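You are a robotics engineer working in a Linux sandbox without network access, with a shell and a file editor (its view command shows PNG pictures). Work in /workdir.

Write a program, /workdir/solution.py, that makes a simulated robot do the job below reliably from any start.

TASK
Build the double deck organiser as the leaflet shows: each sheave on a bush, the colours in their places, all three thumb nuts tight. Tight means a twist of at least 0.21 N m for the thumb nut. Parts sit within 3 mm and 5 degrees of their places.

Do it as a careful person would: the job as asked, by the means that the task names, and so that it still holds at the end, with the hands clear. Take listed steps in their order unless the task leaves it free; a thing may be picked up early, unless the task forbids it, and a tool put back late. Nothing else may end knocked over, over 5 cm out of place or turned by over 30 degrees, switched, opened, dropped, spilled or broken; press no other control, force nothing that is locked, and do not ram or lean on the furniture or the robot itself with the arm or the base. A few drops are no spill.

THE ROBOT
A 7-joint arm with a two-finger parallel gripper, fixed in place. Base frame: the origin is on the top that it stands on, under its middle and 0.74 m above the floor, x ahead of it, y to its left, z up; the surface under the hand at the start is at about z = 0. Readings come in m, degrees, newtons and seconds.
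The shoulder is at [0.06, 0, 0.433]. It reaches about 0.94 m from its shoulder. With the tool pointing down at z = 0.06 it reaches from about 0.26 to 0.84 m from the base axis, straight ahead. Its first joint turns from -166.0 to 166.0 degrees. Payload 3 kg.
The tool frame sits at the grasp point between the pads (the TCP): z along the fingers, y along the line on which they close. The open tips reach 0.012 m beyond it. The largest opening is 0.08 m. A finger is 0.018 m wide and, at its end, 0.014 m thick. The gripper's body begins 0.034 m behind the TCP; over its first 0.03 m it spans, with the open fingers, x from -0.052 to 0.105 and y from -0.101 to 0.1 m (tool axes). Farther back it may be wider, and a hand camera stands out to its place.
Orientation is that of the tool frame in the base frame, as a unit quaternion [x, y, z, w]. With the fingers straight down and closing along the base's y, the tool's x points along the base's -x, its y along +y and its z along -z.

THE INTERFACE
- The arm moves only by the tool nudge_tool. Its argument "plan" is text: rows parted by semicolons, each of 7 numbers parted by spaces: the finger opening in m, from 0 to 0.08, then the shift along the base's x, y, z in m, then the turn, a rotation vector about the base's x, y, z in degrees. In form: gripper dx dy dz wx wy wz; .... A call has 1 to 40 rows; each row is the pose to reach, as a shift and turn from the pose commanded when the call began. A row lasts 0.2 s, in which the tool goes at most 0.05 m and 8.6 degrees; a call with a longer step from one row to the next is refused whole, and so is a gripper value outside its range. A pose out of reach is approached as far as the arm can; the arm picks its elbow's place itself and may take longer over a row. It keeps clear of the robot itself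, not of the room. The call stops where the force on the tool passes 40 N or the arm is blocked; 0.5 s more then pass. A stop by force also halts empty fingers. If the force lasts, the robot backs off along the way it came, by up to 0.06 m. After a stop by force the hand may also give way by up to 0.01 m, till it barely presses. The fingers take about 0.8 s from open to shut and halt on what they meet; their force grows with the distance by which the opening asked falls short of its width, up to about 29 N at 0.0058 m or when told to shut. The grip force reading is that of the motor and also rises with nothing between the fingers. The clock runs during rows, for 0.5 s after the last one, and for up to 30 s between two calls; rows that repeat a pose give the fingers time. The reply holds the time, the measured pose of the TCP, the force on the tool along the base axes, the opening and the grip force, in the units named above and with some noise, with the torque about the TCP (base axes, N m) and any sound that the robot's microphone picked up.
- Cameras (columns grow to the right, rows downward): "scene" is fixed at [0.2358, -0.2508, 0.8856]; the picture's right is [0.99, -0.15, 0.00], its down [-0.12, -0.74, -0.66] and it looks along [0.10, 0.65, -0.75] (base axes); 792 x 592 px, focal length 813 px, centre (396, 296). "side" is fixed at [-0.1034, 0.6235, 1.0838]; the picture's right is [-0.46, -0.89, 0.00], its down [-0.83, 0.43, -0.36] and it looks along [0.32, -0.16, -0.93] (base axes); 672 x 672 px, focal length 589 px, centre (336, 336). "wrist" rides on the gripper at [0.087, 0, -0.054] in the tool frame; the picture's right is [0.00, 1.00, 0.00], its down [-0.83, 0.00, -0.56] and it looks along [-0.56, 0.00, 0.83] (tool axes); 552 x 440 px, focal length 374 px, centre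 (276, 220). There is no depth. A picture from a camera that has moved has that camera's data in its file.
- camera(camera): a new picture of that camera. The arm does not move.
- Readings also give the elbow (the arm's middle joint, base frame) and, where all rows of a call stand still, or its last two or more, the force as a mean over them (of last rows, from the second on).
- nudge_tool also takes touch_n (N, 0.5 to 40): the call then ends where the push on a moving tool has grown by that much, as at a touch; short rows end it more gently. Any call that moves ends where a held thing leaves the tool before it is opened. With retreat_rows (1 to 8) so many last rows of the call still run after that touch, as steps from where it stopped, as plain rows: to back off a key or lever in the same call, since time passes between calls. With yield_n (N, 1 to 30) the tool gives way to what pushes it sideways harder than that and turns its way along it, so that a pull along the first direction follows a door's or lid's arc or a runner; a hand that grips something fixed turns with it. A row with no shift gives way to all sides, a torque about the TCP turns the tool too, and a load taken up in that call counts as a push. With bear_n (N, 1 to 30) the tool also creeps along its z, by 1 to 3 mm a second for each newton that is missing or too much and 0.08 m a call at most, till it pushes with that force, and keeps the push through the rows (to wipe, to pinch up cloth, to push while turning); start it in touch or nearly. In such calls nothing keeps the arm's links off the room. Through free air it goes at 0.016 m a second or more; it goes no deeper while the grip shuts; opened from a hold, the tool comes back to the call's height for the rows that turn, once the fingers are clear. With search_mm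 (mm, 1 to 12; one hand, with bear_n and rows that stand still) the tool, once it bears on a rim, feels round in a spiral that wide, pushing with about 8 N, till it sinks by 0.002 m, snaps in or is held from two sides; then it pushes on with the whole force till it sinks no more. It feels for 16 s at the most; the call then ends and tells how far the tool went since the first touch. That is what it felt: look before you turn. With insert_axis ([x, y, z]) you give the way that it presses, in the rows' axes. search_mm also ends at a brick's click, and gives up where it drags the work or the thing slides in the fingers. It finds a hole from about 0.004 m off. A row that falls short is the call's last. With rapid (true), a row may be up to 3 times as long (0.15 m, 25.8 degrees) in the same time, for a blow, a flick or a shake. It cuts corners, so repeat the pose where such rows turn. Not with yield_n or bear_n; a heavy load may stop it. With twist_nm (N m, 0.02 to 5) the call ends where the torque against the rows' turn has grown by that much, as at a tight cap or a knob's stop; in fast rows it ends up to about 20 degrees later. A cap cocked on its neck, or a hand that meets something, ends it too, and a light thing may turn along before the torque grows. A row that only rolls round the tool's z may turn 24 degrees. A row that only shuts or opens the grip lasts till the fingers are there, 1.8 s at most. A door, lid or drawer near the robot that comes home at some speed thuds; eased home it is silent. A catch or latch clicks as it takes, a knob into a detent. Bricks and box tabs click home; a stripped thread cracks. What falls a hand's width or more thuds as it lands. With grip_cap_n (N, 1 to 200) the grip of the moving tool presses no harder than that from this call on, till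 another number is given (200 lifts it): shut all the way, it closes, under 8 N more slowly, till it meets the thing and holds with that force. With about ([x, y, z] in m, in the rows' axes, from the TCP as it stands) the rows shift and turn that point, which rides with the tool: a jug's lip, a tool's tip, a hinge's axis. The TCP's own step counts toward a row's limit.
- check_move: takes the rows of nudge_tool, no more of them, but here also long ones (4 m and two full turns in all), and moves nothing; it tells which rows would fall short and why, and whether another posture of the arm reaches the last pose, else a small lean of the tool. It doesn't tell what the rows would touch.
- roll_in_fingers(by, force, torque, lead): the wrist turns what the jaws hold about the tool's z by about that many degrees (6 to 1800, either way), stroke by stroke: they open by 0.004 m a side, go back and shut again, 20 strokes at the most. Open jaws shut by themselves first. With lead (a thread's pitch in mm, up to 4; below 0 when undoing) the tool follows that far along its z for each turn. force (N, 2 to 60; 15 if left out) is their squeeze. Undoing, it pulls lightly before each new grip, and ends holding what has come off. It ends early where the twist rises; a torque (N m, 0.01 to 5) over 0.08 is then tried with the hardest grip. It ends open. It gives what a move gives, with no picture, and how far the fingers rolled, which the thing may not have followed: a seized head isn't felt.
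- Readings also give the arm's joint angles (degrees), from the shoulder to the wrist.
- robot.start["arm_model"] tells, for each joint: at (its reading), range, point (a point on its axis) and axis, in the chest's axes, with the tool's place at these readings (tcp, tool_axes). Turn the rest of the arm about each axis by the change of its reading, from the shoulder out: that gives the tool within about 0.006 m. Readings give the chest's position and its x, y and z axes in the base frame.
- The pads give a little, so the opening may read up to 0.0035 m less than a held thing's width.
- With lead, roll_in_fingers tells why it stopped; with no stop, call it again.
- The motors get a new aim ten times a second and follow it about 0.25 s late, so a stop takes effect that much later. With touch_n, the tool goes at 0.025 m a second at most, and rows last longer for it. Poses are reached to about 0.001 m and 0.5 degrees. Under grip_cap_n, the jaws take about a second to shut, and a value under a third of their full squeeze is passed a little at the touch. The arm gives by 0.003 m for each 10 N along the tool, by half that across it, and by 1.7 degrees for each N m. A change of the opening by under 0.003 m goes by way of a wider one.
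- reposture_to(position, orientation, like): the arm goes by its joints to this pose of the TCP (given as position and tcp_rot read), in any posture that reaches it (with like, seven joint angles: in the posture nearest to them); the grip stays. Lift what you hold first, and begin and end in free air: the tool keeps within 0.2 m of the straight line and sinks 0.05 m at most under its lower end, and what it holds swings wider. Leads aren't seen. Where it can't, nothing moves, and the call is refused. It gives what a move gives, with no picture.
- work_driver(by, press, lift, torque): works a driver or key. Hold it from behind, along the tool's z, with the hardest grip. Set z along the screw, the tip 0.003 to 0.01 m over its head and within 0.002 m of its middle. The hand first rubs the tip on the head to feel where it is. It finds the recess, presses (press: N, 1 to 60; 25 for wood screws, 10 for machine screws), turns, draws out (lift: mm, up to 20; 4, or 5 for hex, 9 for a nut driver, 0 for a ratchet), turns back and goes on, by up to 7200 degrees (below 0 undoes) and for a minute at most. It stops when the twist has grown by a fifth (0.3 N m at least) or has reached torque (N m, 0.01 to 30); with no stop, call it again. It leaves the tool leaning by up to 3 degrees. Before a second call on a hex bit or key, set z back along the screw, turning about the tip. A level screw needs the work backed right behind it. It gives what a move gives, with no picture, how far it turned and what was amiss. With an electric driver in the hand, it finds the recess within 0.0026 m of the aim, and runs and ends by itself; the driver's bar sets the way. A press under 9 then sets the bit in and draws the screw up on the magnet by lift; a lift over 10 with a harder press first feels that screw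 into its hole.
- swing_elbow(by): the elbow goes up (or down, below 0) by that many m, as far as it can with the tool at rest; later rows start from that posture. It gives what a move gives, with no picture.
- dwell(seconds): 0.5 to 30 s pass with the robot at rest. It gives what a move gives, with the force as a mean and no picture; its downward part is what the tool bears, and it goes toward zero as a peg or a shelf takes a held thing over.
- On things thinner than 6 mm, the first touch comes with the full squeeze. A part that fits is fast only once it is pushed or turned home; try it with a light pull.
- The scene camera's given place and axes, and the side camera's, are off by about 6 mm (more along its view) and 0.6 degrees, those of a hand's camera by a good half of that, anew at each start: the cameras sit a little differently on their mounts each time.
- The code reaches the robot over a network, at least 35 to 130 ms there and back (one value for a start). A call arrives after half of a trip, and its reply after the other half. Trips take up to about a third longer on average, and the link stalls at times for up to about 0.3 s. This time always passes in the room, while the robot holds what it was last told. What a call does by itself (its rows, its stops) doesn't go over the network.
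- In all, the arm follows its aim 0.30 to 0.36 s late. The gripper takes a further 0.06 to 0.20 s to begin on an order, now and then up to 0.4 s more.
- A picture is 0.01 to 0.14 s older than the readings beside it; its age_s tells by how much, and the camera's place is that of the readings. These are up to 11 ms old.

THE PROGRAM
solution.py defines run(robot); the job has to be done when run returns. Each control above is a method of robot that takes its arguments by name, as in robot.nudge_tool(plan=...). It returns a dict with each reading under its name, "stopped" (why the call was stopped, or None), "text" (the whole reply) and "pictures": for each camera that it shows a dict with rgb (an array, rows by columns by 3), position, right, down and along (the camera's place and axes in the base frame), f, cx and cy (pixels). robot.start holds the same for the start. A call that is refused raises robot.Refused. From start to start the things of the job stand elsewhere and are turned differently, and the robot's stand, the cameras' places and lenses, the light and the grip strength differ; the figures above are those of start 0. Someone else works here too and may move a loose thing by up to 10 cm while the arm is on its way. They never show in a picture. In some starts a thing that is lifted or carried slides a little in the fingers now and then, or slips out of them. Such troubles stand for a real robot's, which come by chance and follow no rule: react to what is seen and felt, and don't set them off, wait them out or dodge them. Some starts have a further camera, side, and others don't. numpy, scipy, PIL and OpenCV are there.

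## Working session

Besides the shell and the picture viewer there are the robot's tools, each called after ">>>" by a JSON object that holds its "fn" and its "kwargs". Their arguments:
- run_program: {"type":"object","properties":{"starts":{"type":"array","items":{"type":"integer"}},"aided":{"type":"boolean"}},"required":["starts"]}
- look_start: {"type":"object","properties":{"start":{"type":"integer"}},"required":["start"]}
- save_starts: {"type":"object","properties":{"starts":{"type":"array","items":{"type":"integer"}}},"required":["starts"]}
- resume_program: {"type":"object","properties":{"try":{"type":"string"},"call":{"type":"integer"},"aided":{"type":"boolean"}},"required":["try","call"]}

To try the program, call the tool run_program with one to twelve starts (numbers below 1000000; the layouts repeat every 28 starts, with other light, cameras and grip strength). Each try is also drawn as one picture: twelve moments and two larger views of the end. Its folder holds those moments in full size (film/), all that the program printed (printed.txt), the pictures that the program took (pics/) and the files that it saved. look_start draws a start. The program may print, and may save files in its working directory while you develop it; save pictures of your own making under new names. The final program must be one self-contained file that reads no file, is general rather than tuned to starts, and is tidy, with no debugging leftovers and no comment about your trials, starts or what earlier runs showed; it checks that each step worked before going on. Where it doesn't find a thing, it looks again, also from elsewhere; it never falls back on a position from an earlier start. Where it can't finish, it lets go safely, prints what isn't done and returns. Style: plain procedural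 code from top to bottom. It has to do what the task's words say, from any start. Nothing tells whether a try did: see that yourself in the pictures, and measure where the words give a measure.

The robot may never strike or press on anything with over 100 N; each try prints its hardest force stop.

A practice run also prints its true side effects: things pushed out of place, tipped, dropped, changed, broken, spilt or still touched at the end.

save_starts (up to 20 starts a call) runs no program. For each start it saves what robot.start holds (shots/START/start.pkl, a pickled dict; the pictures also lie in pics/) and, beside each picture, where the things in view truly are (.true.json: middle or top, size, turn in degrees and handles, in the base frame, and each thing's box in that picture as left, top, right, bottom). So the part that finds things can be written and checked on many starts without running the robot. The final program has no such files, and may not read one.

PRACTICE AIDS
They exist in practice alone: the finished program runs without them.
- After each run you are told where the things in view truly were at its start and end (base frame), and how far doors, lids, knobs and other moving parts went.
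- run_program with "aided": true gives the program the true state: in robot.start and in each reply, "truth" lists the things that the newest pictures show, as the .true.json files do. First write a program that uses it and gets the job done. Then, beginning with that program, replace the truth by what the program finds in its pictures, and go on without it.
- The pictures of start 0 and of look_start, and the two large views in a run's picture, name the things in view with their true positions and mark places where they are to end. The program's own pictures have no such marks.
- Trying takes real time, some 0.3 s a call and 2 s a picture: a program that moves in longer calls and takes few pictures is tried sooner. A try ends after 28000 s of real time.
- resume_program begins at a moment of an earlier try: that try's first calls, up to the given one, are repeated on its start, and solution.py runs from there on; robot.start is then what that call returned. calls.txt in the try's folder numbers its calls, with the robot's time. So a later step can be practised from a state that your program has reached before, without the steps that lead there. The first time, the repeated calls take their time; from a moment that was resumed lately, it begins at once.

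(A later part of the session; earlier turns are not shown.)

>>> {"fn": "run_program", "kwargs": {"starts": [221,222,223,224,225,226,227,228,229,230,231,232]}}

```text
start 221: the program ran to its end; ended at 1329 s after 526 calls; force stops 1, the hardest at 40 N; side effects: none; picture: runs/040_start221/film.png
truly, at the start (base frame, m): axle bush middle [0.637, -0.261, 0.008], turned 15.0 degrees; red sheave middle [0.247, -0.293, 0.007], turned 34.0 degrees; axle bush middle [0.593, -0.411, 0.008], turned 12.0 degrees; white sheave middle [0.141, -0.519, 0.007], turned -57.0 degrees; axle bush middle [0.399, -0.442, 0.008], turned 71.0 degrees; green sheave middle [0.173, -0.203, 0.007], turned -168.0 degrees; middle plate middle [0.411, -0.194, 0.017], turned -178.0 degrees; axle bush middle [0.573, -0.325, 0.008], turned 35.0 degrees; yellow sheave middle [0.152, -0.401, 0.007], turned -4.0 degrees; axle bush middle [0.393, -0.107, 0.008], turned -134.0 degrees; blue sheave middle [0.16, -0.316, 0.007], turned 79.0 degrees; axle bush middle [0.58, -0.148, 0.008], turned -62.0 degrees; black sheave middle [0.253, -0.188, 0.007], turned -163.0 degrees; cover plate middle [0.413, -0.268, 0.017], turned -178.0 degrees; thumb nut middle [0.324, -0.076, 0.008], turned 160.0 degrees; thumb nut middle [0.672, -0.35, 0.008], turned 171.0 degrees
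truly, at the end (base frame, m): axle bush middle [0.487, -0.375, 0.05], turned 15.0 degrees; red sheave middle [0.488, -0.374, 0.029], turned 34.0 degrees; axle bush middle [0.363, -0.375, 0.029], turned 77.0 degrees; white sheave middle [0.425, -0.375, 0.029], turned -34.0 degrees; axle bush middle [0.487, -0.375, 0.029], turned 162.0 degrees; green sheave middle [0.364, -0.375, 0.029], turned -153.0 degrees; middle plate middle [0.425, -0.375, 0.04], turned 180.0 degrees; axle bush middle [0.425, -0.375, 0.029], turned 34.0 degrees; yellow sheave middle [0.487, -0.376, 0.05], turned -124.0 degrees; blue sheave middle [0.425, -0.374, 0.05], turned -41.0 degrees; black sheave middle [0.364, -0.375, 0.05], turned -163.0 degrees; cover plate middle [0.425, -0.375, 0.061], turned 180.0 degrees; thumb nut middle [0.425, -0.375, 0.071], turned -23.0 degrees; thumb nut middle [0.487, -0.375, 0.071], turned 144.0 degrees; thumb nut middle [0.363, -0.375, 0.071], turned 107.0 degrees; leaflet middle [0.425, -0.569, 0.133], turned 180.0 degrees
the organiser is built and its nuts are tight

start 222: the program ran to its end; ended at 1486 s after 568 calls; force stops 0; side effects: none; picture: runs/040_start222/film.png
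truly, at the start (base frame, m): axle bush middle [0.189, -0.246, 0.008], turned 112.0 degrees; red sheave middle [0.253, -0.266, 0.007], turned -172.0 degrees; axle bush middle [0.578, -0.411, 0.008], turned 110.0 degrees; white sheave middle [0.128, -0.475, 0.007], turned 27.0 degrees; axle bush middle [0.605, -0.326, 0.008], turned -148.0 degrees; green sheave middle [0.197, -0.182, 0.007], turned 175.0 degrees; middle plate middle [0.408, -0.188, 0.017], turned -172.0 degrees; yellow sheave middle [0.272, -0.342, 0.007], turned -69.0 degrees; axle bush middle [0.484, -0.092, 0.008], turned 120.0 degrees; blue sheave middle [0.218, -0.421, 0.007], turned 101.0 degrees; axle bush middle [0.654, -0.337, 0.008], turned -32.0 degrees; black sheave middle [0.242, -0.088, 0.007], turned -20.0 degrees; cover plate middle [0.419, -0.261, 0.017], turned -172.0 degrees; thumb nut middle [0.529, -0.12, 0.008], turned 169.0 degrees; thumb nut middle [0.626, -0.412, 0.008], turned -113.0 degrees; thumb nut middle [0.695, -0.149, 0.008], turned 114.0 degrees
truly, at the end (base frame, m): axle bush middle [0.487, -0.375, 0.05], turned -104.0 degrees; red sheave middle [0.487, -0.374, 0.029], turned -151.0 degrees; axle bush middle [0.487, -0.375, 0.029], turned 165.0 degrees; white sheave middle [0.425, -0.375, 0.029], turned 42.0 degrees; axle bush middle [0.425, -0.375, 0.029], turned -148.0 degrees; green sheave middle [0.362, -0.375, 0.029], turned 32.0 degrees; middle plate middle [0.425, -0.375, 0.04], turned 180.0 degrees; yellow sheave middle [0.488, -0.375, 0.05], turned -69.0 degrees; axle bush middle [0.425, -0.375, 0.05], turned 120.0 degrees; blue sheave middle [0.425, -0.375, 0.05], turned 142.0 degrees; axle bush middle [0.363, -0.375, 0.029], turned -32.0 degrees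; black sheave middle [0.362, -0.375, 0.05], turned -155.0 degrees; cover plate middle [0.424, -0.375, 0.061], turned 180.0 degrees; thumb nut middle [0.425, -0.375, 0.071], turned 148.0 degrees; thumb nut middle [0.487, -0.375, 0.071], turned -175.0 degrees; thumb nut middle [0.363, -0.375, 0.071], turned -9.0 degrees
the organiser is built and its nuts are tight

start 223: the program ran to its end; ended at 1292 s after 572 calls; force stops 0; side effects: none; picture: runs/040_start223/film.png
truly, at the start (base frame, m): axle bush middle [0.342, 0.586, 0.008], turned 13.0 degrees; red sheave middle [0.375, 0.262, 0.007], turned 135.0 degrees; axle bush middle [0.295, 0.488, 0.008], turned -177.0 degrees; white sheave middle [0.336, 0.175, 0.007], turned -91.0 degrees; axle bush middle [0.297, 0.688, 0.008], turned -70.0 degrees; green sheave middle [0.166, 0.217, 0.007], turned -68.0 degrees; middle plate middle [0.154, 0.438, 0.017], turned -89.0 degrees; axle bush middle [0.434, 0.473, 0.008], turned 19.0 degrees; yellow sheave middle [0.254, 0.165, 0.007], turned -92.0 degrees; axle bush middle [0.416, 0.643, 0.008], turned 31.0 degrees; blue sheave middle [0.441, 0.155, 0.007], turned 52.0 degrees; axle bush middle [0.17, 0.575, 0.008], turned -73.0 degrees; black sheave middle [0.282, 0.285, 0.007], turned 0.0 degrees; cover plate middle [0.228, 0.439, 0.017], turned -89.0 degrees; thumb nut middle [0.286, 0.614, 0.008], turned 67.0 degrees; thumb nut middle [0.135, 0.628, 0.008], turned 23.0 degrees
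truly, at the end (base frame, m): axle bush middle [0.375, 0.363, 0.029], turned 17.0 degrees; red sheave middle [0.374, 0.488, 0.029], turned 135.0 degrees; axle bush middle [0.374, 0.425, 0.03], turned -73.0 degrees; white sheave middle [0.374, 0.425, 0.029], turned -93.0 degrees; axle bush middle [0.375, 0.363, 0.05], turned -80.0 degrees; green sheave middle [0.375, 0.363, 0.029], turned 34.0 degrees; middle plate middle [0.375, 0.426, 0.04], turned -90.0 degrees; axle bush middle [0.375, 0.488, 0.03], turned 109.0 degrees; yellow sheave middle [0.375, 0.488, 0.05], turned -36.0 degrees; axle bush middle [0.375, 0.488, 0.05], turned 6.0 degrees; blue sheave middle [0.374, 0.426, 0.05], turned 56.0 degrees; axle bush middle [0.375, 0.426, 0.05], turned -73.0 degrees; black sheave middle [0.375, 0.364, 0.05], turned 5.0 degrees; cover plate middle [0.375, 0.426, 0.061], turned -90.0 degrees; thumb nut middle [0.375, 0.425, 0.071], turned 47.0 degrees; thumb nut middle [0.375, 0.363, 0.071], turned -3.0 degrees
the organiser is built and its nuts are tight

start 224: the program ran to its end; ended at 1329 s after 499 calls; force stops 0; side effects: none; picture: runs/040_start224/film.png
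truly, at the start (base frame, m): axle bush middle [0.061, 0.574, 0.008], turned 21.0 degrees; red sheave middle [0.236, 0.342, 0.007], turned -104.0 degrees; axle bush middle [0.335, 0.692, 0.008], turned -141.0 degrees; white sheave middle [0.529, 0.153, 0.007], turned 35.0 degrees; axle bush middle [0.436, 0.439, 0.008], turned 156.0 degrees; green sheave middle [0.065, 0.437, 0.007], turned 167.0 degrees; middle plate middle [0.19, 0.501, 0.017], turned -90.0 degrees; axle bush middle [0.39, 0.678, 0.008], turned 3.0 degrees; yellow sheave middle [0.226, 0.195, 0.007], turned -13.0 degrees; axle bush middle [0.205, 0.664, 0.008], turned 20.0 degrees; blue sheave middle [0.337, 0.225, 0.007], turned 124.0 degrees; axle bush middle [0.396, 0.627, 0.008], turned -69.0 degrees; black sheave middle [0.14, 0.304, 0.007], turned -123.0 degrees; cover plate middle [0.264, 0.5, 0.017], turned -90.0 degrees; thumb nut middle [0.284, 0.668, 0.008], turned 70.0 degrees; thumb nut middle [0.413, 0.251, 0.008], turned -103.0 degrees
truly, at the end (base frame, m): red sheave middle [0.375, 0.488, 0.029], turned -104.0 degrees; axle bush middle [0.375, 0.488, 0.05], turned -126.0 degrees; white sheave middle [0.375, 0.426, 0.029], turned 60.0 degrees; axle bush middle [0.375, 0.488, 0.029], turned -120.0 degrees; green sheave middle [0.374, 0.363, 0.029], turned 169.0 degrees; middle plate middle [0.375, 0.425, 0.04], turned -90.0 degrees; axle bush middle [0.375, 0.363, 0.029], turned -12.0 degrees; yellow sheave middle [0.375, 0.488, 0.05], turned -73.0 degrees; axle bush middle [0.375, 0.426, 0.05], turned 19.0 degrees; blue sheave middle [0.374, 0.426, 0.05], turned 90.0 degrees; axle bush middle [0.375, 0.425, 0.029], turned -102.0 degrees; black sheave middle [0.375, 0.364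, 0.05], turned -148.0 degrees; cover plate middle [0.375, 0.425, 0.061], turned -91.0 degrees; thumb nut middle [0.375, 0.425, 0.071], turned 51.0 degrees; thumb nut middle [0.375, 0.487, 0.071], turned -13.0 degrees; thumb nut middle [0.375, 0.363, 0.071], turned -70.0 degrees
the organiser is built and its nuts are tight

start 225: the program ran to its end; ended at 1465 s after 597 calls; force stops 0; side effects: none; picture: runs/040_start225/film.png
truly, at the start (base frame, m): axle bush middle [0.03, 0.427, 0.008], turned -16.0 degrees; red sheave middle [0.085, 0.32, 0.007], turned 130.0 degrees; axle bush middle [0.123, 0.539, 0.008], turned -1.0 degrees; white sheave middle [0.246, 0.28, 0.007], turned 9.0 degrees; axle bush middle [0.414, 0.254, 0.008], turned 2.0 degrees; green sheave middle [0.17, 0.244, 0.007], turned -68.0 degrees; middle plate middle [0.188, 0.425, 0.017], turned -90.0 degrees; axle bush middle [0.021, 0.545, 0.008], turned -73.0 degrees; yellow sheave middle [0.272, 0.158, 0.007], turned -90.0 degrees; axle bush middle [0.089, 0.404, 0.008], turned -51.0 degrees; blue sheave middle [0.321, 0.243, 0.007], turned 14.0 degrees; axle bush middle [0.27, 0.55, 0.008], turned 123.0 degrees; black sheave middle [0.531, 0.132, 0.007], turned 81.0 degrees; cover plate middle [0.262, 0.425, 0.017], turned -90.0 degrees; thumb nut middle [0.395, 0.644, 0.008], turned -132.0 degrees; thumb nut middle [0.092, 0.676, 0.008], turned 96.0 degrees
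truly, at the end (base frame, m): axle bush middle [0.375, 0.425, 0.05], turned -16.0 degrees; red sheave middle [0.375, 0.488, 0.029], turned 85.0 degrees; axle bush middle [0.375, 0.364, 0.029], turned -6.0 degrees; white sheave middle [0.375, 0.426, 0.029], turned 11.0 degrees; axle bush middle [0.375, 0.425, 0.029], turned 93.0 degrees; green sheave middle [0.375, 0.363, 0.029], turned 153.0 degrees; middle plate middle [0.375, 0.426, 0.04], turned -90.0 degrees; axle bush middle [0.375, 0.363, 0.05], turned -74.0 degrees; yellow sheave middle [0.375, 0.488, 0.05], turned -110.0 degrees; axle bush middle [0.375, 0.487, 0.05], turned -47.0 degrees; blue sheave middle [0.375, 0.426, 0.05], turned 4.0 degrees; axle bush middle [0.375, 0.488, 0.029], turned 117.0 degrees; black sheave middle [0.375, 0.364, 0.05], turned 101.0 degrees; cover plate middle [0.375, 0.425, 0.061], turned -90.0 degrees; thumb nut middle [0.375, 0.425, 0.071], turned -176.0 degrees; thumb nut middle [0.375, 0.363, 0.071], turned 58.0 degrees
the yellow sheave left the fingers
the nut left the fingers
the organiser is built and its nuts are tight

start 226: the program ran to its end; ended at 1667 s after 797 calls; force stops 0; side effects: none; picture: runs/040_start226/film.png
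truly, at the start (base frame, m): axle bush middle [0.345, 0.163, 0.008], turned 13.0 degrees; red sheave middle [0.418, 0.051, 0.007], turned 73.0 degrees; axle bush middle [0.528, -0.087, 0.008], turned -24.0 degrees; white sheave middle [0.416, -0.055, 0.007], turned -138.0 degrees; axle bush middle [0.734, 0.164, 0.008], turned 90.0 degrees; green sheave middle [0.242, 0.048, 0.007], turned -136.0 degrees; middle plate middle [0.484, 0.218, 0.017], turned -131.0 degrees; axle bush middle [0.673, 0.16, 0.008], turned 26.0 degrees; yellow sheave middle [0.319, 0.089, 0.007], turned -151.0 degrees; axle bush middle [0.656, 0.239, 0.008], turned 22.0 degrees; blue sheave middle [0.395, -0.23, 0.007], turned 38.0 degrees; axle bush middle [0.607, 0.151, 0.008], turned -43.0 degrees; black sheave middle [0.207, 0.138, 0.007], turned 43.0 degrees; cover plate middle [0.539, 0.169, 0.017], turned -131.0 degrees; thumb nut middle [0.651, 0.307, 0.008], turned 138.0 degrees; thumb nut middle [0.538, 0.406, 0.008], turned 151.0 degrees
truly, at the end (base frame, m): axle bush middle [0.522, -0.009, 0.05], turned 14.0 degrees; red sheave middle [0.61, 0.08, 0.029], turned 78.0 degrees; axle bush middle [0.566, 0.036, 0.029], turned 68.0 degrees; white sheave middle [0.566, 0.036, 0.029], turned -138.0 degrees; axle bush middle [0.61, 0.079, 0.05], turned 66.0 degrees; green sheave middle [0.522, -0.008, 0.029], turned 73.0 degrees; middle plate middle [0.566, 0.035, 0.04], turned -135.0 degrees; axle bush middle [0.522, -0.008, 0.029], turned 42.0 degrees; yellow sheave middle [0.61, 0.08, 0.05], turned -151.0 degrees; axle bush middle [0.566, 0.036, 0.05], turned 22.0 degrees; blue sheave middle [0.566, 0.036, 0.05], turned -73.0 degrees; axle bush middle [0.61, 0.079, 0.029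], turned -129.0 degrees; black sheave middle [0.523, -0.009, 0.05], turned -109.0 degrees; cover plate middle [0.565, 0.035, 0.061], turned -135.0 degrees; thumb nut middle [0.61, 0.079, 0.071], turned 115.0 degrees; thumb nut middle [0.522, -0.009, 0.071], turned 124.0 degrees
the organiser is built and its nuts are tight

start 227: the program ran to its end; ended at 1571 s after 606 calls; force stops 0; side effects: none; picture: runs/040_start227/film.png
truly, at the start (base frame, m): axle bush middle [0.662, 0.295, 0.008], turned 115.0 degrees; red sheave middle [0.37, 0.004, 0.007], turned -155.0 degrees; axle bush middle [0.55, 0.307, 0.008], turned -52.0 degrees; white sheave middle [0.457, -0.139, 0.007], turned 38.0 degrees; axle bush middle [0.654, 0.166, 0.008], turned -13.0 degrees; green sheave middle [0.245, 0.146, 0.007], turned 156.0 degrees; middle plate middle [0.438, 0.16, 0.017], turned -126.0 degrees; axle bush middle [0.707, 0.264, 0.008], turned -168.0 degrees; yellow sheave middle [0.275, -0.029, 0.007], turned 11.0 degrees; axle bush middle [0.604, 0.302, 0.008], turned -26.0 degrees; blue sheave middle [0.361, -0.125, 0.007], turned -108.0 degrees; axle bush middle [0.728, 0.205, 0.008], turned 170.0 degrees; black sheave middle [0.29, 0.081, 0.007], turned -125.0 degrees; cover plate middle [0.498, 0.117, 0.017], turned -126.0 degrees; thumb nut middle [0.473, 0.424, 0.008], turned -49.0 degrees; thumb nut middle [0.435, 0.265, 0.008], turned 41.0 degrees
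truly, at the end (base frame, m): axle bush middle [0.522, -0.008, 0.05], turned 116.0 degrees; red sheave middle [0.61, 0.079, 0.029], turned -152.0 degrees; axle bush middle [0.566, 0.036, 0.05], turned -51.0 degrees; white sheave middle [0.567, 0.035, 0.029], turned 78.0 degrees; axle bush middle [0.61, 0.079, 0.029], turned -9.0 degrees; green sheave middle [0.522, -0.008, 0.029], turned 61.0 degrees; middle plate middle [0.565, 0.035, 0.04], turned -135.0 degrees; axle bush middle [0.522, -0.009, 0.029], turned -173.0 degrees; yellow sheave middle [0.61, 0.08, 0.05], turned -62.0 degrees; axle bush middle [0.61, 0.079, 0.05], turned -27.0 degrees; blue sheave middle [0.566, 0.036, 0.05], turned -103.0 degrees; axle bush middle [0.566, 0.035, 0.029], turned 170.0 degrees; black sheave middle [0.522, -0.008, 0.05], turned -125.0 degrees; cover plate middle [0.565, 0.035, 0.061], turned -135.0 degrees; thumb nut middle [0.522, -0.009, 0.071], turned -55.0 degrees; thumb nut middle [0.61, 0.079, 0.071], turned -26.0 degrees
the nut left the fingers
the organiser is built and its nuts are tight

start 228: the program ran to its end; ended at 1420 s after 548 calls; force stops 0; side effects: none; picture: runs/040_start228/film.png
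truly, at the start (base frame, m): axle bush middle [0.326, 0.633, 0.008], turned -56.0 degrees; red sheave middle [0.386, 0.255, 0.007], turned 141.0 degrees; axle bush middle [0.107, 0.48, 0.008], turned -169.0 degrees; white sheave middle [0.307, 0.184, 0.007], turned 1.0 degrees; axle bush middle [0.086, 0.672, 0.008], turned 142.0 degrees; green sheave middle [0.205, 0.159, 0.007], turned -86.0 degrees; middle plate middle [0.194, 0.427, 0.017], turned -93.0 degrees; axle bush middle [0.11, 0.424, 0.008], turned -47.0 degrees; yellow sheave middle [0.249, 0.258, 0.007], turned -63.0 degrees; axle bush middle [0.109, 0.622, 0.008], turned 114.0 degrees; blue sheave middle [0.058, 0.328, 0.007], turned 128.0 degrees; axle bush middle [0.367, 0.621, 0.008], turned -8.0 degrees; black sheave middle [0.177, 0.626, 0.007], turned -179.0 degrees; cover plate middle [0.268, 0.424, 0.017], turned -93.0 degrees; thumb nut middle [0.252, 0.671, 0.008], turned 52.0 degrees; thumb nut middle [0.277, 0.595, 0.008], turned 142.0 degrees
truly, at the end (base frame, m): axle bush middle [0.375, 0.425, 0.029], turned -56.0 degrees; red sheave middle [0.376, 0.487, 0.029], turned -79.0 degrees; axle bush middle [0.375, 0.487, 0.05], turned -169.0 degrees; white sheave middle [0.375, 0.425, 0.029], turned 147.0 degrees; axle bush middle [0.375, 0.363, 0.05], turned 142.0 degrees; green sheave middle [0.375, 0.363, 0.029], turned -99.0 degrees; middle plate middle [0.375, 0.426, 0.04], turned -90.0 degrees; axle bush middle [0.375, 0.364, 0.029], turned -7.0 degrees; yellow sheave middle [0.375, 0.488, 0.05], turned -63.0 degrees; axle bush middle [0.375, 0.425, 0.05], turned 69.0 degrees; blue sheave middle [0.375, 0.425, 0.05], turned 93.0 degrees; axle bush middle [0.375, 0.487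, 0.029], turned -47.0 degrees; black sheave middle [0.375, 0.364, 0.05], turned -179.0 degrees; cover plate middle [0.374, 0.425, 0.061], turned -90.0 degrees; thumb nut middle [0.375, 0.425, 0.071], turned 33.0 degrees; thumb nut middle [0.375, 0.487, 0.071], turned 118.0 degrees
the organiser is built and its nuts are tight

start 229: the program ran to its end; ended at 2977 s after 2895 calls; force stops 0; side effects: none; picture: runs/040_start229/film.png
truly, at the start (base frame, m): axle bush middle [0.108, 0.496, 0.008], turned 95.0 degrees; red sheave middle [0.177, 0.234, 0.007], turned -88.0 degrees; axle bush middle [0.266, 0.534, 0.008], turned 113.0 degrees; white sheave middle [0.449, 0.101, 0.007], turned -51.0 degrees; axle bush middle [0.449, 0.278, 0.008], turned -92.0 degrees; green sheave middle [0.304, 0.222, 0.007], turned -121.0 degrees; middle plate middle [0.188, 0.375, 0.017], turned -90.0 degrees; axle bush middle [0.295, 0.659, 0.008], turned -99.0 degrees; yellow sheave middle [0.29, 0.121, 0.007], turned 169.0 degrees; axle bush middle [0.347, 0.557, 0.008], turned -83.0 degrees; blue sheave middle [0.392, 0.182, 0.007], turned 105.0 degrees; axle bush middle [0.475, 0.633, 0.008], turned -72.0 degrees; black sheave middle [0.055, 0.402, 0.007], turned -51.0 degrees; cover plate middle [0.262, 0.375, 0.017], turned -90.0 degrees; thumb nut middle [0.397, 0.54, 0.008], turned -25.0 degrees; thumb nut middle [0.439, 0.414, 0.008], turned 173.0 degrees
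truly, at the end (base frame, m): axle bush middle [0.375, 0.375, 0.05], turned 156.0 degrees; red sheave middle [0.376, 0.437, 0.029], turned -28.0 degrees; axle bush middle [0.375, 0.313, 0.03], turned 107.0 degrees; white sheave middle [0.375, 0.375, 0.029], turned -40.0 degrees; axle bush middle [0.375, 0.437, 0.029], turned -14.0 degrees; green sheave middle [0.375, 0.314, 0.029], turned -122.0 degrees; middle plate middle [0.375, 0.375, 0.04], turned -90.0 degrees; axle bush middle [0.375, 0.313, 0.05], turned 135.0 degrees; yellow sheave middle [0.376, 0.437, 0.05], turned 169.0 degrees; axle bush middle [0.375, 0.375, 0.029], turned -112.0 degrees; blue sheave middle [0.375, 0.375, 0.05], turned 129.0 degrees; axle bush middle [0.375, 0.437, 0.05], turned -78.0 degrees; black sheave middle [0.375, 0.313, 0.05], turned -51.0 degrees; cover plate middle [0.375, 0.375, 0.061], turned -90.0 degrees; thumb nut middle [0.375, 0.375, 0.071], turned 5.0 degrees; thumb nut middle [0.375, 0.437, 0.071], turned -132.0 degrees
the bush left the fingers
the yellow sheave left the fingers
the organiser is built and its nuts are tight

start 230: the program ran to its end; ended at 1381 s after 535 calls; force stops 0; side effects: none; picture: runs/040_start230/film.png
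truly, at the start (base frame, m): axle bush middle [0.432, 0.535, 0.008], turned -130.0 degrees; red sheave middle [0.206, 0.277, 0.007], turned -77.0 degrees; axle bush middle [0.107, 0.358, 0.008], turned -75.0 degrees; white sheave middle [0.301, 0.257, 0.007], turned -112.0 degrees; axle bush middle [0.259, 0.342, 0.008], turned 44.0 degrees; green sheave middle [0.092, 0.263, 0.007], turned -60.0 degrees; middle plate middle [0.205, 0.475, 0.017], turned -91.0 degrees; axle bush middle [0.081, 0.675, 0.008], turned -147.0 degrees; yellow sheave middle [0.238, 0.165, 0.007], turned -47.0 degrees; axle bush middle [0.387, 0.599, 0.008], turned 68.0 degrees; blue sheave middle [0.417, 0.245, 0.007], turned 164.0 degrees; axle bush middle [0.173, 0.682, 0.008], turned 15.0 degrees; black sheave middle [0.037, 0.518, 0.007], turned 58.0 degrees; cover plate middle [0.279, 0.473, 0.017], turned -91.0 degrees; thumb nut middle [0.201, 0.624, 0.008], turned -48.0 degrees; thumb nut middle [0.442, 0.452, 0.008], turned 110.0 degrees
truly, at the end (base frame, m): axle bush middle [0.375, 0.488, 0.03], turned -52.0 degrees; red sheave middle [0.375, 0.488, 0.029], turned -77.0 degrees; axle bush middle [0.375, 0.488, 0.05], turned -34.0 degrees; white sheave middle [0.375, 0.425, 0.029], turned -101.0 degrees; axle bush middle [0.374, 0.425, 0.03], turned 56.0 degrees; green sheave middle [0.375, 0.363, 0.029], turned -93.0 degrees; middle plate middle [0.375, 0.425, 0.04], turned -90.0 degrees; axle bush middle [0.375, 0.364, 0.05], turned -147.0 degrees; yellow sheave middle [0.375, 0.488, 0.05], turned 83.0 degrees; axle bush middle [0.375, 0.363, 0.03], turned 33.0 degrees; blue sheave middle [0.374, 0.425, 0.05], turned -86.0 degrees; axle bush middle [0.375, 0.425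, 0.05], turned 5.0 degrees; black sheave middle [0.375, 0.363, 0.05], turned 58.0 degrees; cover plate middle [0.375, 0.425, 0.061], turned -90.0 degrees; thumb nut middle [0.375, 0.363, 0.071], turned -68.0 degrees; thumb nut middle [0.375, 0.487, 0.071], turned 177.0 degrees
the organiser is built and its nuts are tight

start 231: the program ran to its end; ended at 1368 s after 516 calls; force stops 0; side effects: none; picture: runs/040_start231/film.png
truly, at the start (base frame, m): axle bush middle [-0.013, -0.602, 0.008], turned -20.0 degrees; red sheave middle [-0.16, -0.429, 0.007], turned -47.0 degrees; axle bush middle [0.019, -0.38, 0.008], turned -142.0 degrees; white sheave middle [0.116, -0.251, 0.007], turned -127.0 degrees; axle bush middle [0.061, -0.516, 0.008], turned 178.0 degrees; green sheave middle [0.052, -0.299, 0.007], turned 137.0 degrees; middle plate middle [0.168, -0.433, 0.017], turned 135.0 degrees; axle bush middle [0.263, -0.511, 0.008], turned -136.0 degrees; yellow sheave middle [-0.087, -0.366, 0.007], turned 39.0 degrees; axle bush middle [0.239, -0.692, 0.008], turned 122.0 degrees; blue sheave middle [-0.048, -0.437, 0.007], turned -45.0 degrees; axle bush middle [0.415, -0.566, 0.008], turned 146.0 degrees; black sheave middle [0.292, -0.417, 0.007], turned 167.0 degrees; cover plate middle [0.115, -0.486, 0.017], turned 135.0 degrees; thumb nut middle [0.212, -0.354, 0.008], turned -108.0 degrees; thumb nut middle [0.34, -0.591, 0.008], turned -68.0 degrees
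truly, at the end (base frame, m): axle bush middle [0.036, -0.566, 0.029], turned 70.0 degrees; red sheave middle [0.079, -0.61, 0.029], turned 3.0 degrees; axle bush middle [-0.008, -0.522, 0.029], turned -141.0 degrees; white sheave middle [0.035, -0.566, 0.029], turned -157.0 degrees; axle bush middle [0.079, -0.61, 0.029], turned 88.0 degrees; green sheave middle [-0.007, -0.522, 0.029], turned 137.0 degrees; middle plate middle [0.036, -0.566, 0.04], turned 135.0 degrees; axle bush middle [0.08, -0.61, 0.05], turned -136.0 degrees; yellow sheave middle [0.08, -0.61, 0.05], turned 173.0 degrees; axle bush middle [0.036, -0.566, 0.05], turned 133.0 degrees; blue sheave middle [0.036, -0.565, 0.05], turned -42.0 degrees; axle bush middle [-0.008, -0.522, 0.05], turned 151.0 degrees; black sheave middle [-0.008, -0.521, 0.05], turned 167.0 degrees; cover plate middle [0.036, -0.566, 0.061], turned 135.0 degrees; thumb nut middle [0.036, -0.566, 0.071], turned -98.0 degrees; thumb nut middle [-0.008, -0.522, 0.071], turned -91.0 degrees
the bush left the fingers
the organiser is built and its nuts are tight

start 232: the program ran to its end; ended at 1487 s after 586 calls; force stops 0; side effects: none; picture: runs/040_start232/film.png
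truly, at the start (base frame, m): axle bush middle [0.444, 0.465, 0.008], turned 170.0 degrees; red sheave middle [0.25, 0.264, 0.007], turned 129.0 degrees; axle bush middle [0.26, 0.579, 0.008], turned 171.0 degrees; white sheave middle [0.372, 0.166, 0.007], turned 31.0 degrees; axle bush middle [0.329, 0.574, 0.008], turned 12.0 degrees; green sheave middle [0.194, 0.163, 0.007], turned -23.0 degrees; middle plate middle [0.198, 0.448, 0.017], turned -96.0 degrees; axle bush middle [0.405, 0.691, 0.008], turned 126.0 degrees; yellow sheave middle [0.103, 0.347, 0.007], turned 122.0 degrees; axle bush middle [0.264, 0.67, 0.008], turned 125.0 degrees; blue sheave middle [0.336, 0.277, 0.007], turned 22.0 degrees; axle bush middle [0.347, 0.648, 0.008], turned -76.0 degrees; black sheave middle [0.101, 0.458, 0.007], turned -40.0 degrees; cover plate middle [0.271, 0.44, 0.017], turned -96.0 degrees; thumb nut middle [0.143, 0.577, 0.008], turned -86.0 degrees; thumb nut middle [0.056, 0.559, 0.008], turned 67.0 degrees
truly, at the end (base frame, m): axle bush middle [0.375, 0.487, 0.03], turned -101.0 degrees; red sheave middle [0.375, 0.487, 0.029], turned 145.0 degrees; axle bush middle [0.375, 0.363, 0.029], turned 171.0 degrees; white sheave middle [0.375, 0.425, 0.029], turned 52.0 degrees; axle bush middle [0.375, 0.425, 0.03], turned 14.0 degrees; green sheave middle [0.376, 0.364, 0.029], turned -21.0 degrees; middle plate middle [0.375, 0.426, 0.04], turned -90.0 degrees; axle bush middle [0.375, 0.426, 0.05], turned 55.0 degrees; yellow sheave middle [0.375, 0.488, 0.05], turned 122.0 degrees; axle bush middle [0.374, 0.363, 0.05], turned 123.0 degrees; blue sheave middle [0.375, 0.426, 0.05], turned 22.0 degrees; axle bush middle [0.375, 0.488, 0.05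], turned 94.0 degrees; black sheave middle [0.374, 0.364, 0.05], turned -25.0 degrees; cover plate middle [0.375, 0.425, 0.061], turned -90.0 degrees; thumb nut middle [0.375, 0.487, 0.071], turned -105.0 degrees; thumb nut middle [0.375, 0.363, 0.071], turned 43.0 degrees
the bush left the fingers
the organiser is built and its nuts are tight
```

```bash
cd /workdir; cmp solution.py v/final_040.py && echo same; wc -l solution.py; ls runs | tail -15; ls src
```

```text
same
2068 solution.py
039_start348
039_start349
039_start351
040_start221
040_start222
040_start223
040_start224
040_start225
040_start226
040_start227
040_start228
040_start229
040_start230
040_start231
040_start232
a_head.py
b_move.py
c_pic.py
d_cal.py
e_parts.py
f_room.py
g_survey.py
g_tumble.py
h_plan.py
i_work.py
z_collect.py
z_dev.py
z_dragprobe.py
z_drop.py
z_nut.py
z_probe.py
z_reach.py
z_short.py
z_stud.py
```

```bash
cd /workdir; ls runs/040_start221 runs/040_start229; cat runs/040_start229/printed.txt | head -30; grep -n -i "force" runs/040_start221/calls.txt | head; head -c 1500 runs/040_start229/calls.txt
```

```text
runs/040_start221:
calls.txt
film
film.png
pics
printed.txt
solution.py

runs/040_start229:
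calls.txt
film
film.png
pics
printed.txt
solution.py
the bush left the fingers
the yellow sheave left the fingers
the organiser is built and its nuts are tight
1 1.9 s nudge_tool
2 4.2 s nudge_tool
3 4.2 s check_move
4 6.8 s nudge_tool
5 6.9 s camera
6 7.2 s check_move
7 11.1 s nudge_tool
8 11.1 s camera
9 11.2 s check_move
10 13.0 s nudge_tool
11 13.1 s camera
12 13.1 s check_move
13 14.6 s nudge_tool
14 14.6 s camera
15 14.7 s check_move
16 17.8 s nudge_tool
17 17.8 s camera
18 17.9 s check_move
19 20.3 s nudge_tool
20 20.4 s camera
21 20.4 s check_move
22 23.1 s nudge_tool
23 23.1 s camera
24 23.2 s check_move
25 25.7 s nudge_tool
26 25.7 s camera
27 25.8 s check_move
28 27.8 s nudge_tool
29 27.8 s camera
30 27.9 s check_move
31 32.0 s nudge_tool
32 32.0 s camera
33 32.1 s check_move
34 36.3 s nudge_tool
35 36.4 s camera
36 36.4 s check_move
37 41.1 s nudge_tool
38 41.1 s camera
39 41.2 s check_move
40 43.3 s nudge_tool
41 43.3 s camera
42 43.4 s check_move
43 44.6 s nudge_tool
44 44.7 s camera
45 44.7 s check_move
46 47.4 s nudge_tool
47 47.4 s camera
48 47.5 s check_move
49 50.1 s nudge_tool
50 50.2 s camera
51 50.2 s check_move
52 52.7 s nudge_tool
53 52.8 s camera
54 52.8 s check_move
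55 55.5 s nudge_tool
56 55.5 s camera
57 55.6 s check_move
58 59.9 s nudge_tool
59 64.1 s nudge_tool
60 64.2 s camera
61 75.9 s nudge_tool
62 76.0 s check_move
63 80.4 s nudge_tool
64 80.5 s camera
65 80.6 s check_move
66 81.7 s nudge_tool
67 84.9 s nudge_tool
68 87.0 s nudge_tool
69 88.3 s nudge_tool
70 88.3 s camera
71 90.4 s nudge_tool
72 90.5 s check_move
73 94.9 s nudge_tool
74 95.0 s camera
75 96.4 s nudge_tool
76 102.5 s nudge_tool
77 103
```

```bash
cd /workdir; awk '{print $4}' runs/040_start229/calls.txt | sort | uniq -c; python3 - <<'E'
L=[l.split() for l in open('/workdir/runs/040_start229/calls.txt')]
m={'nudge_tool':'n','check_move':'k','camera':'c','reposture_to':'R','roll_in_fingers':'F','dwell':'d','swing_elbow':'E'}
s=''.join(m.get(l[3],'?') for l in L)
for i in range(0,len(s),150): print(i+1, L[i][1], s[i:i+150])
E
ls runs/040_start229/pics | wc -l; awk 'NF>4' runs/040_start221/calls.txt | head -40
```

```text
    149 camera
   1342 check_move
   1392 nudge_tool
      1 reposture_to
      9 roll_in_fingers
      2 swing_elbow
1 1.9 nnknckncknckncknckncknckncknckncknckncknckncknckncknckncknncnkncknnnncnkncnnnnnnnnknncknnnncnkncnnnnnnnnknncknnnncnknnnnknckncknckncknckncnknnnncnkncn
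151 208.8 nnnnnnnknncknnnnnnknnnnnkncknckncknnnnncnkncnnnnnnnnknnnncknnnncnknnncnnnnnnnnknncknnnncnkncnnnnnnnnknncknnnncnkncnnnnnnnnnknnnncEknnnncnEknnncnnnnnnn
301 437.8 nknncknnnnnnnkncknckncnnknckncknckncknckncnknnnncnkncnnnnnnnnknncknnnnnnknnnnnkncknckncknnnnncnkncnnnnnnnnnknnncnnnnnnnnnnnnknnnnnnkkkkkkknnnnnnnnnnnn
451 644.9 nnnnnkncnnnnnnnnnnnnkkkkkkkkkkkkkkkkkkkncnnnnnnnnnnnnknncnnnnnnnnnnnnknnnnncnkkkkkkkkkkkknnnnnnnnnnnnkkkkkkkkkkkkkkkkkkkkkkkkkknnnnnnnnnnnnnnnnnnnkncn
601 778.1 nnnnnnnnnnnkncnnnnnnnnnnnnkkkkkkkkkkkkknncnnnnnnnnnnnnknnnnnncnkkkkkkkkkkkknnnnnnnnnnnnkkkkkkkkkkkkkkkkkkkkkkkkkknnnnnnnnnnnnnnnnnnnkncnnnnnnnnnnnnknc
751 918.8 kkkkkkknncnnnnnnnnnnnnknnnnncnkkkkkkkkkkkknnnnnnnnnnnnkkkkkkkkkkkkkkkkkkknnnnnnnnnnnnnnnnnkncnnnnnnnnnnnnknckkkkkkknncnnnnnnnnnnnnknnnnncnkkkkkkkkkkkk
901 1058.5 nnnnnnnnnnnnkkkkkkkkkkkkkkkkkkknnnnnnnnnnnnnnnnnkncnnnnnnnnnnnnkncknncnnnnnnnnnnnnknnnnncnkkkkkkkkkkkknnnnnnnnnnnnkkkkkkkkkkkkkkkkkkknnnnnnnnnnnnnnnnn
1051 1199.2 kncnnnnnnnnnnnnkncknncnnnnnnnnnnnnknnnnncnkkkkkkkkkkkknnnnnnnnnnnnkkkkkkkkkkkkkkkkkkknnnnnnnnnnnnnnnnnkncnnnnnnnnnnnnknckkkkkkknncnnnnnnnnnnnnknnnnncn
1201 1356.6 kkkkkkkkkkkknnnnnnnnnnnnkkkkkkkkkkkkkkkkkkknnnnnnnnnnnnnnnnnkncnnnnnnnnnnnnkncnnnnnnnnnnnnkkkkkkknncnnnnnnnnnnnnknnnnncnkkkkkkkkkkkknnnnnnnnnnnnkkkkkk
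1351 1489.1 kkkkkkkkkkkkknnnnnnnnnnnnnnnnnkncnnnnnnnnnnnnknckkkkkkknncnnnnnnnnnnnnknnnnncnkkkkkkkkkkkknnnnnnnnnnnnkkkkkkkkkkkkkkkkkkknnnnnnnnnnnnnnnnnkncnnnnnnnnn
1501 1634.5 nnnkncnnnnnnnnnnnnknncnnnnnnnnnnnnknnnnncnkkkkkkkkkkkknnnnnnnnnnnnkkkkkkkkkkkkkkkkkkknnnnnnnnnnnnnnnnnkncnnnnnnnnnnnnknckkkkkkknncnnnnnnnnnnnnknnnnncn
1651 1789.9 kkkkkkkkkkkknnnnnnnnnnnnkkkkkkkkkkkkkkkkkkknnnnnnnnnnnnnnnnnkncnnnnnnnnnnnnkncnnnnnnnnnnnnkkkkkkknncnnnnnnnnnnnnknnnnncnkkkkkkkkkkkknnnnnnnnnnnnkkkkkk
1801 1922.2 kkkkkkkkkkkkkknnnnnnnnnnnnnnnnnnnkkkkkkkkkkkkkkkkkkkkkkkkkkkkkkkkkkkkkkkkkkkkkkkkkkkkkkkkkkkkkkkkkkkkkkkknnnnnnnnnnnnkkkkkkkkkkkkkkkkkkkkkkkkkkkkkkkkk
1951 1970.9 kkkkkkkkkkkkkkkkkkkkkkkkkkkkkkkkkkkkkkknnnnnnnnnnnnkkkkkkkkkkkkkkkkkkkkkkkkkkkkkkkkkkkkkkkkkkkkkkkkkkkkkkkkkkkkkkkkkkkkkkkknnnnnnnnnnnnkkkkkkkkkkkkkkk
2101 2001.2 kkkkkkkkkkkkkkkkkkkkkkkkkkkkkkkkkkkkkkkkkkkkkkkkkkkkkkkkknnnnnnnnnnnnkkkkkkkkkkkkkkkkkkkkkkkkkkkkkkkkkkkkkkkkkkkkkkkkkkkkkkkkkkkkkkkkkkkkkkkknnnnnnnnn
2251 2029.0 nnnkkkkkkkkkkkkkkkkkkkkkkkkkkkkkkkkkkkkkkkkkkkkkkkkkkkkkkkkkkkkkkkkkkkkkkkknnnnnnnnnnnnkkkkkkkkkkkkkkkkkkkkkkkkkkkkkkkkkkkkkkkkkkkkkkkkkkkkkkkkkkkkkkk
2401 2049.5 kkkkkkkkknnnnnnnnnnnnkkkkkkkkkkkkkkkkkkkkkkkkkkkkkkkkkkkkkkkkkkkkkkkkkkkkkkkkkkkkkkkkkkkkkkkknnnnnnnnnnnnkkkkkkkkkkkkkkkkkkkkkkkkkkkkkkkkkkkkkkkkkkkkk
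2551 2079.2 kkkkkkkkkkkkkkkkkkkkkkkkkkknnnnnnnnnnnnkkkkkkkkkkkkkkkkkkkkkkkkkkkkkkkkkkkkkkkkkkkkkkkkkkkkkkkkkkkkkkkkkkkkkkkknnnnnnnnnnnnnnRknckncknckncknckncnknnnn
2701 2151.6 cnknnncnnnnnnnnknncknnnncnknnncnnnnnnnnknncknnnncnkncnnnnnnnnknncknnnncnkncnnnnnnnnknncknckncknncknnnncnkncnnFFFnnnnnnnnnnnnnnnnnnknncknnnncnknnncnnFF
2851 2723.7 FnnnnnnnnnnnnnnknncknnnncnkncnnFFFnnnnnnnnnnn
304
```

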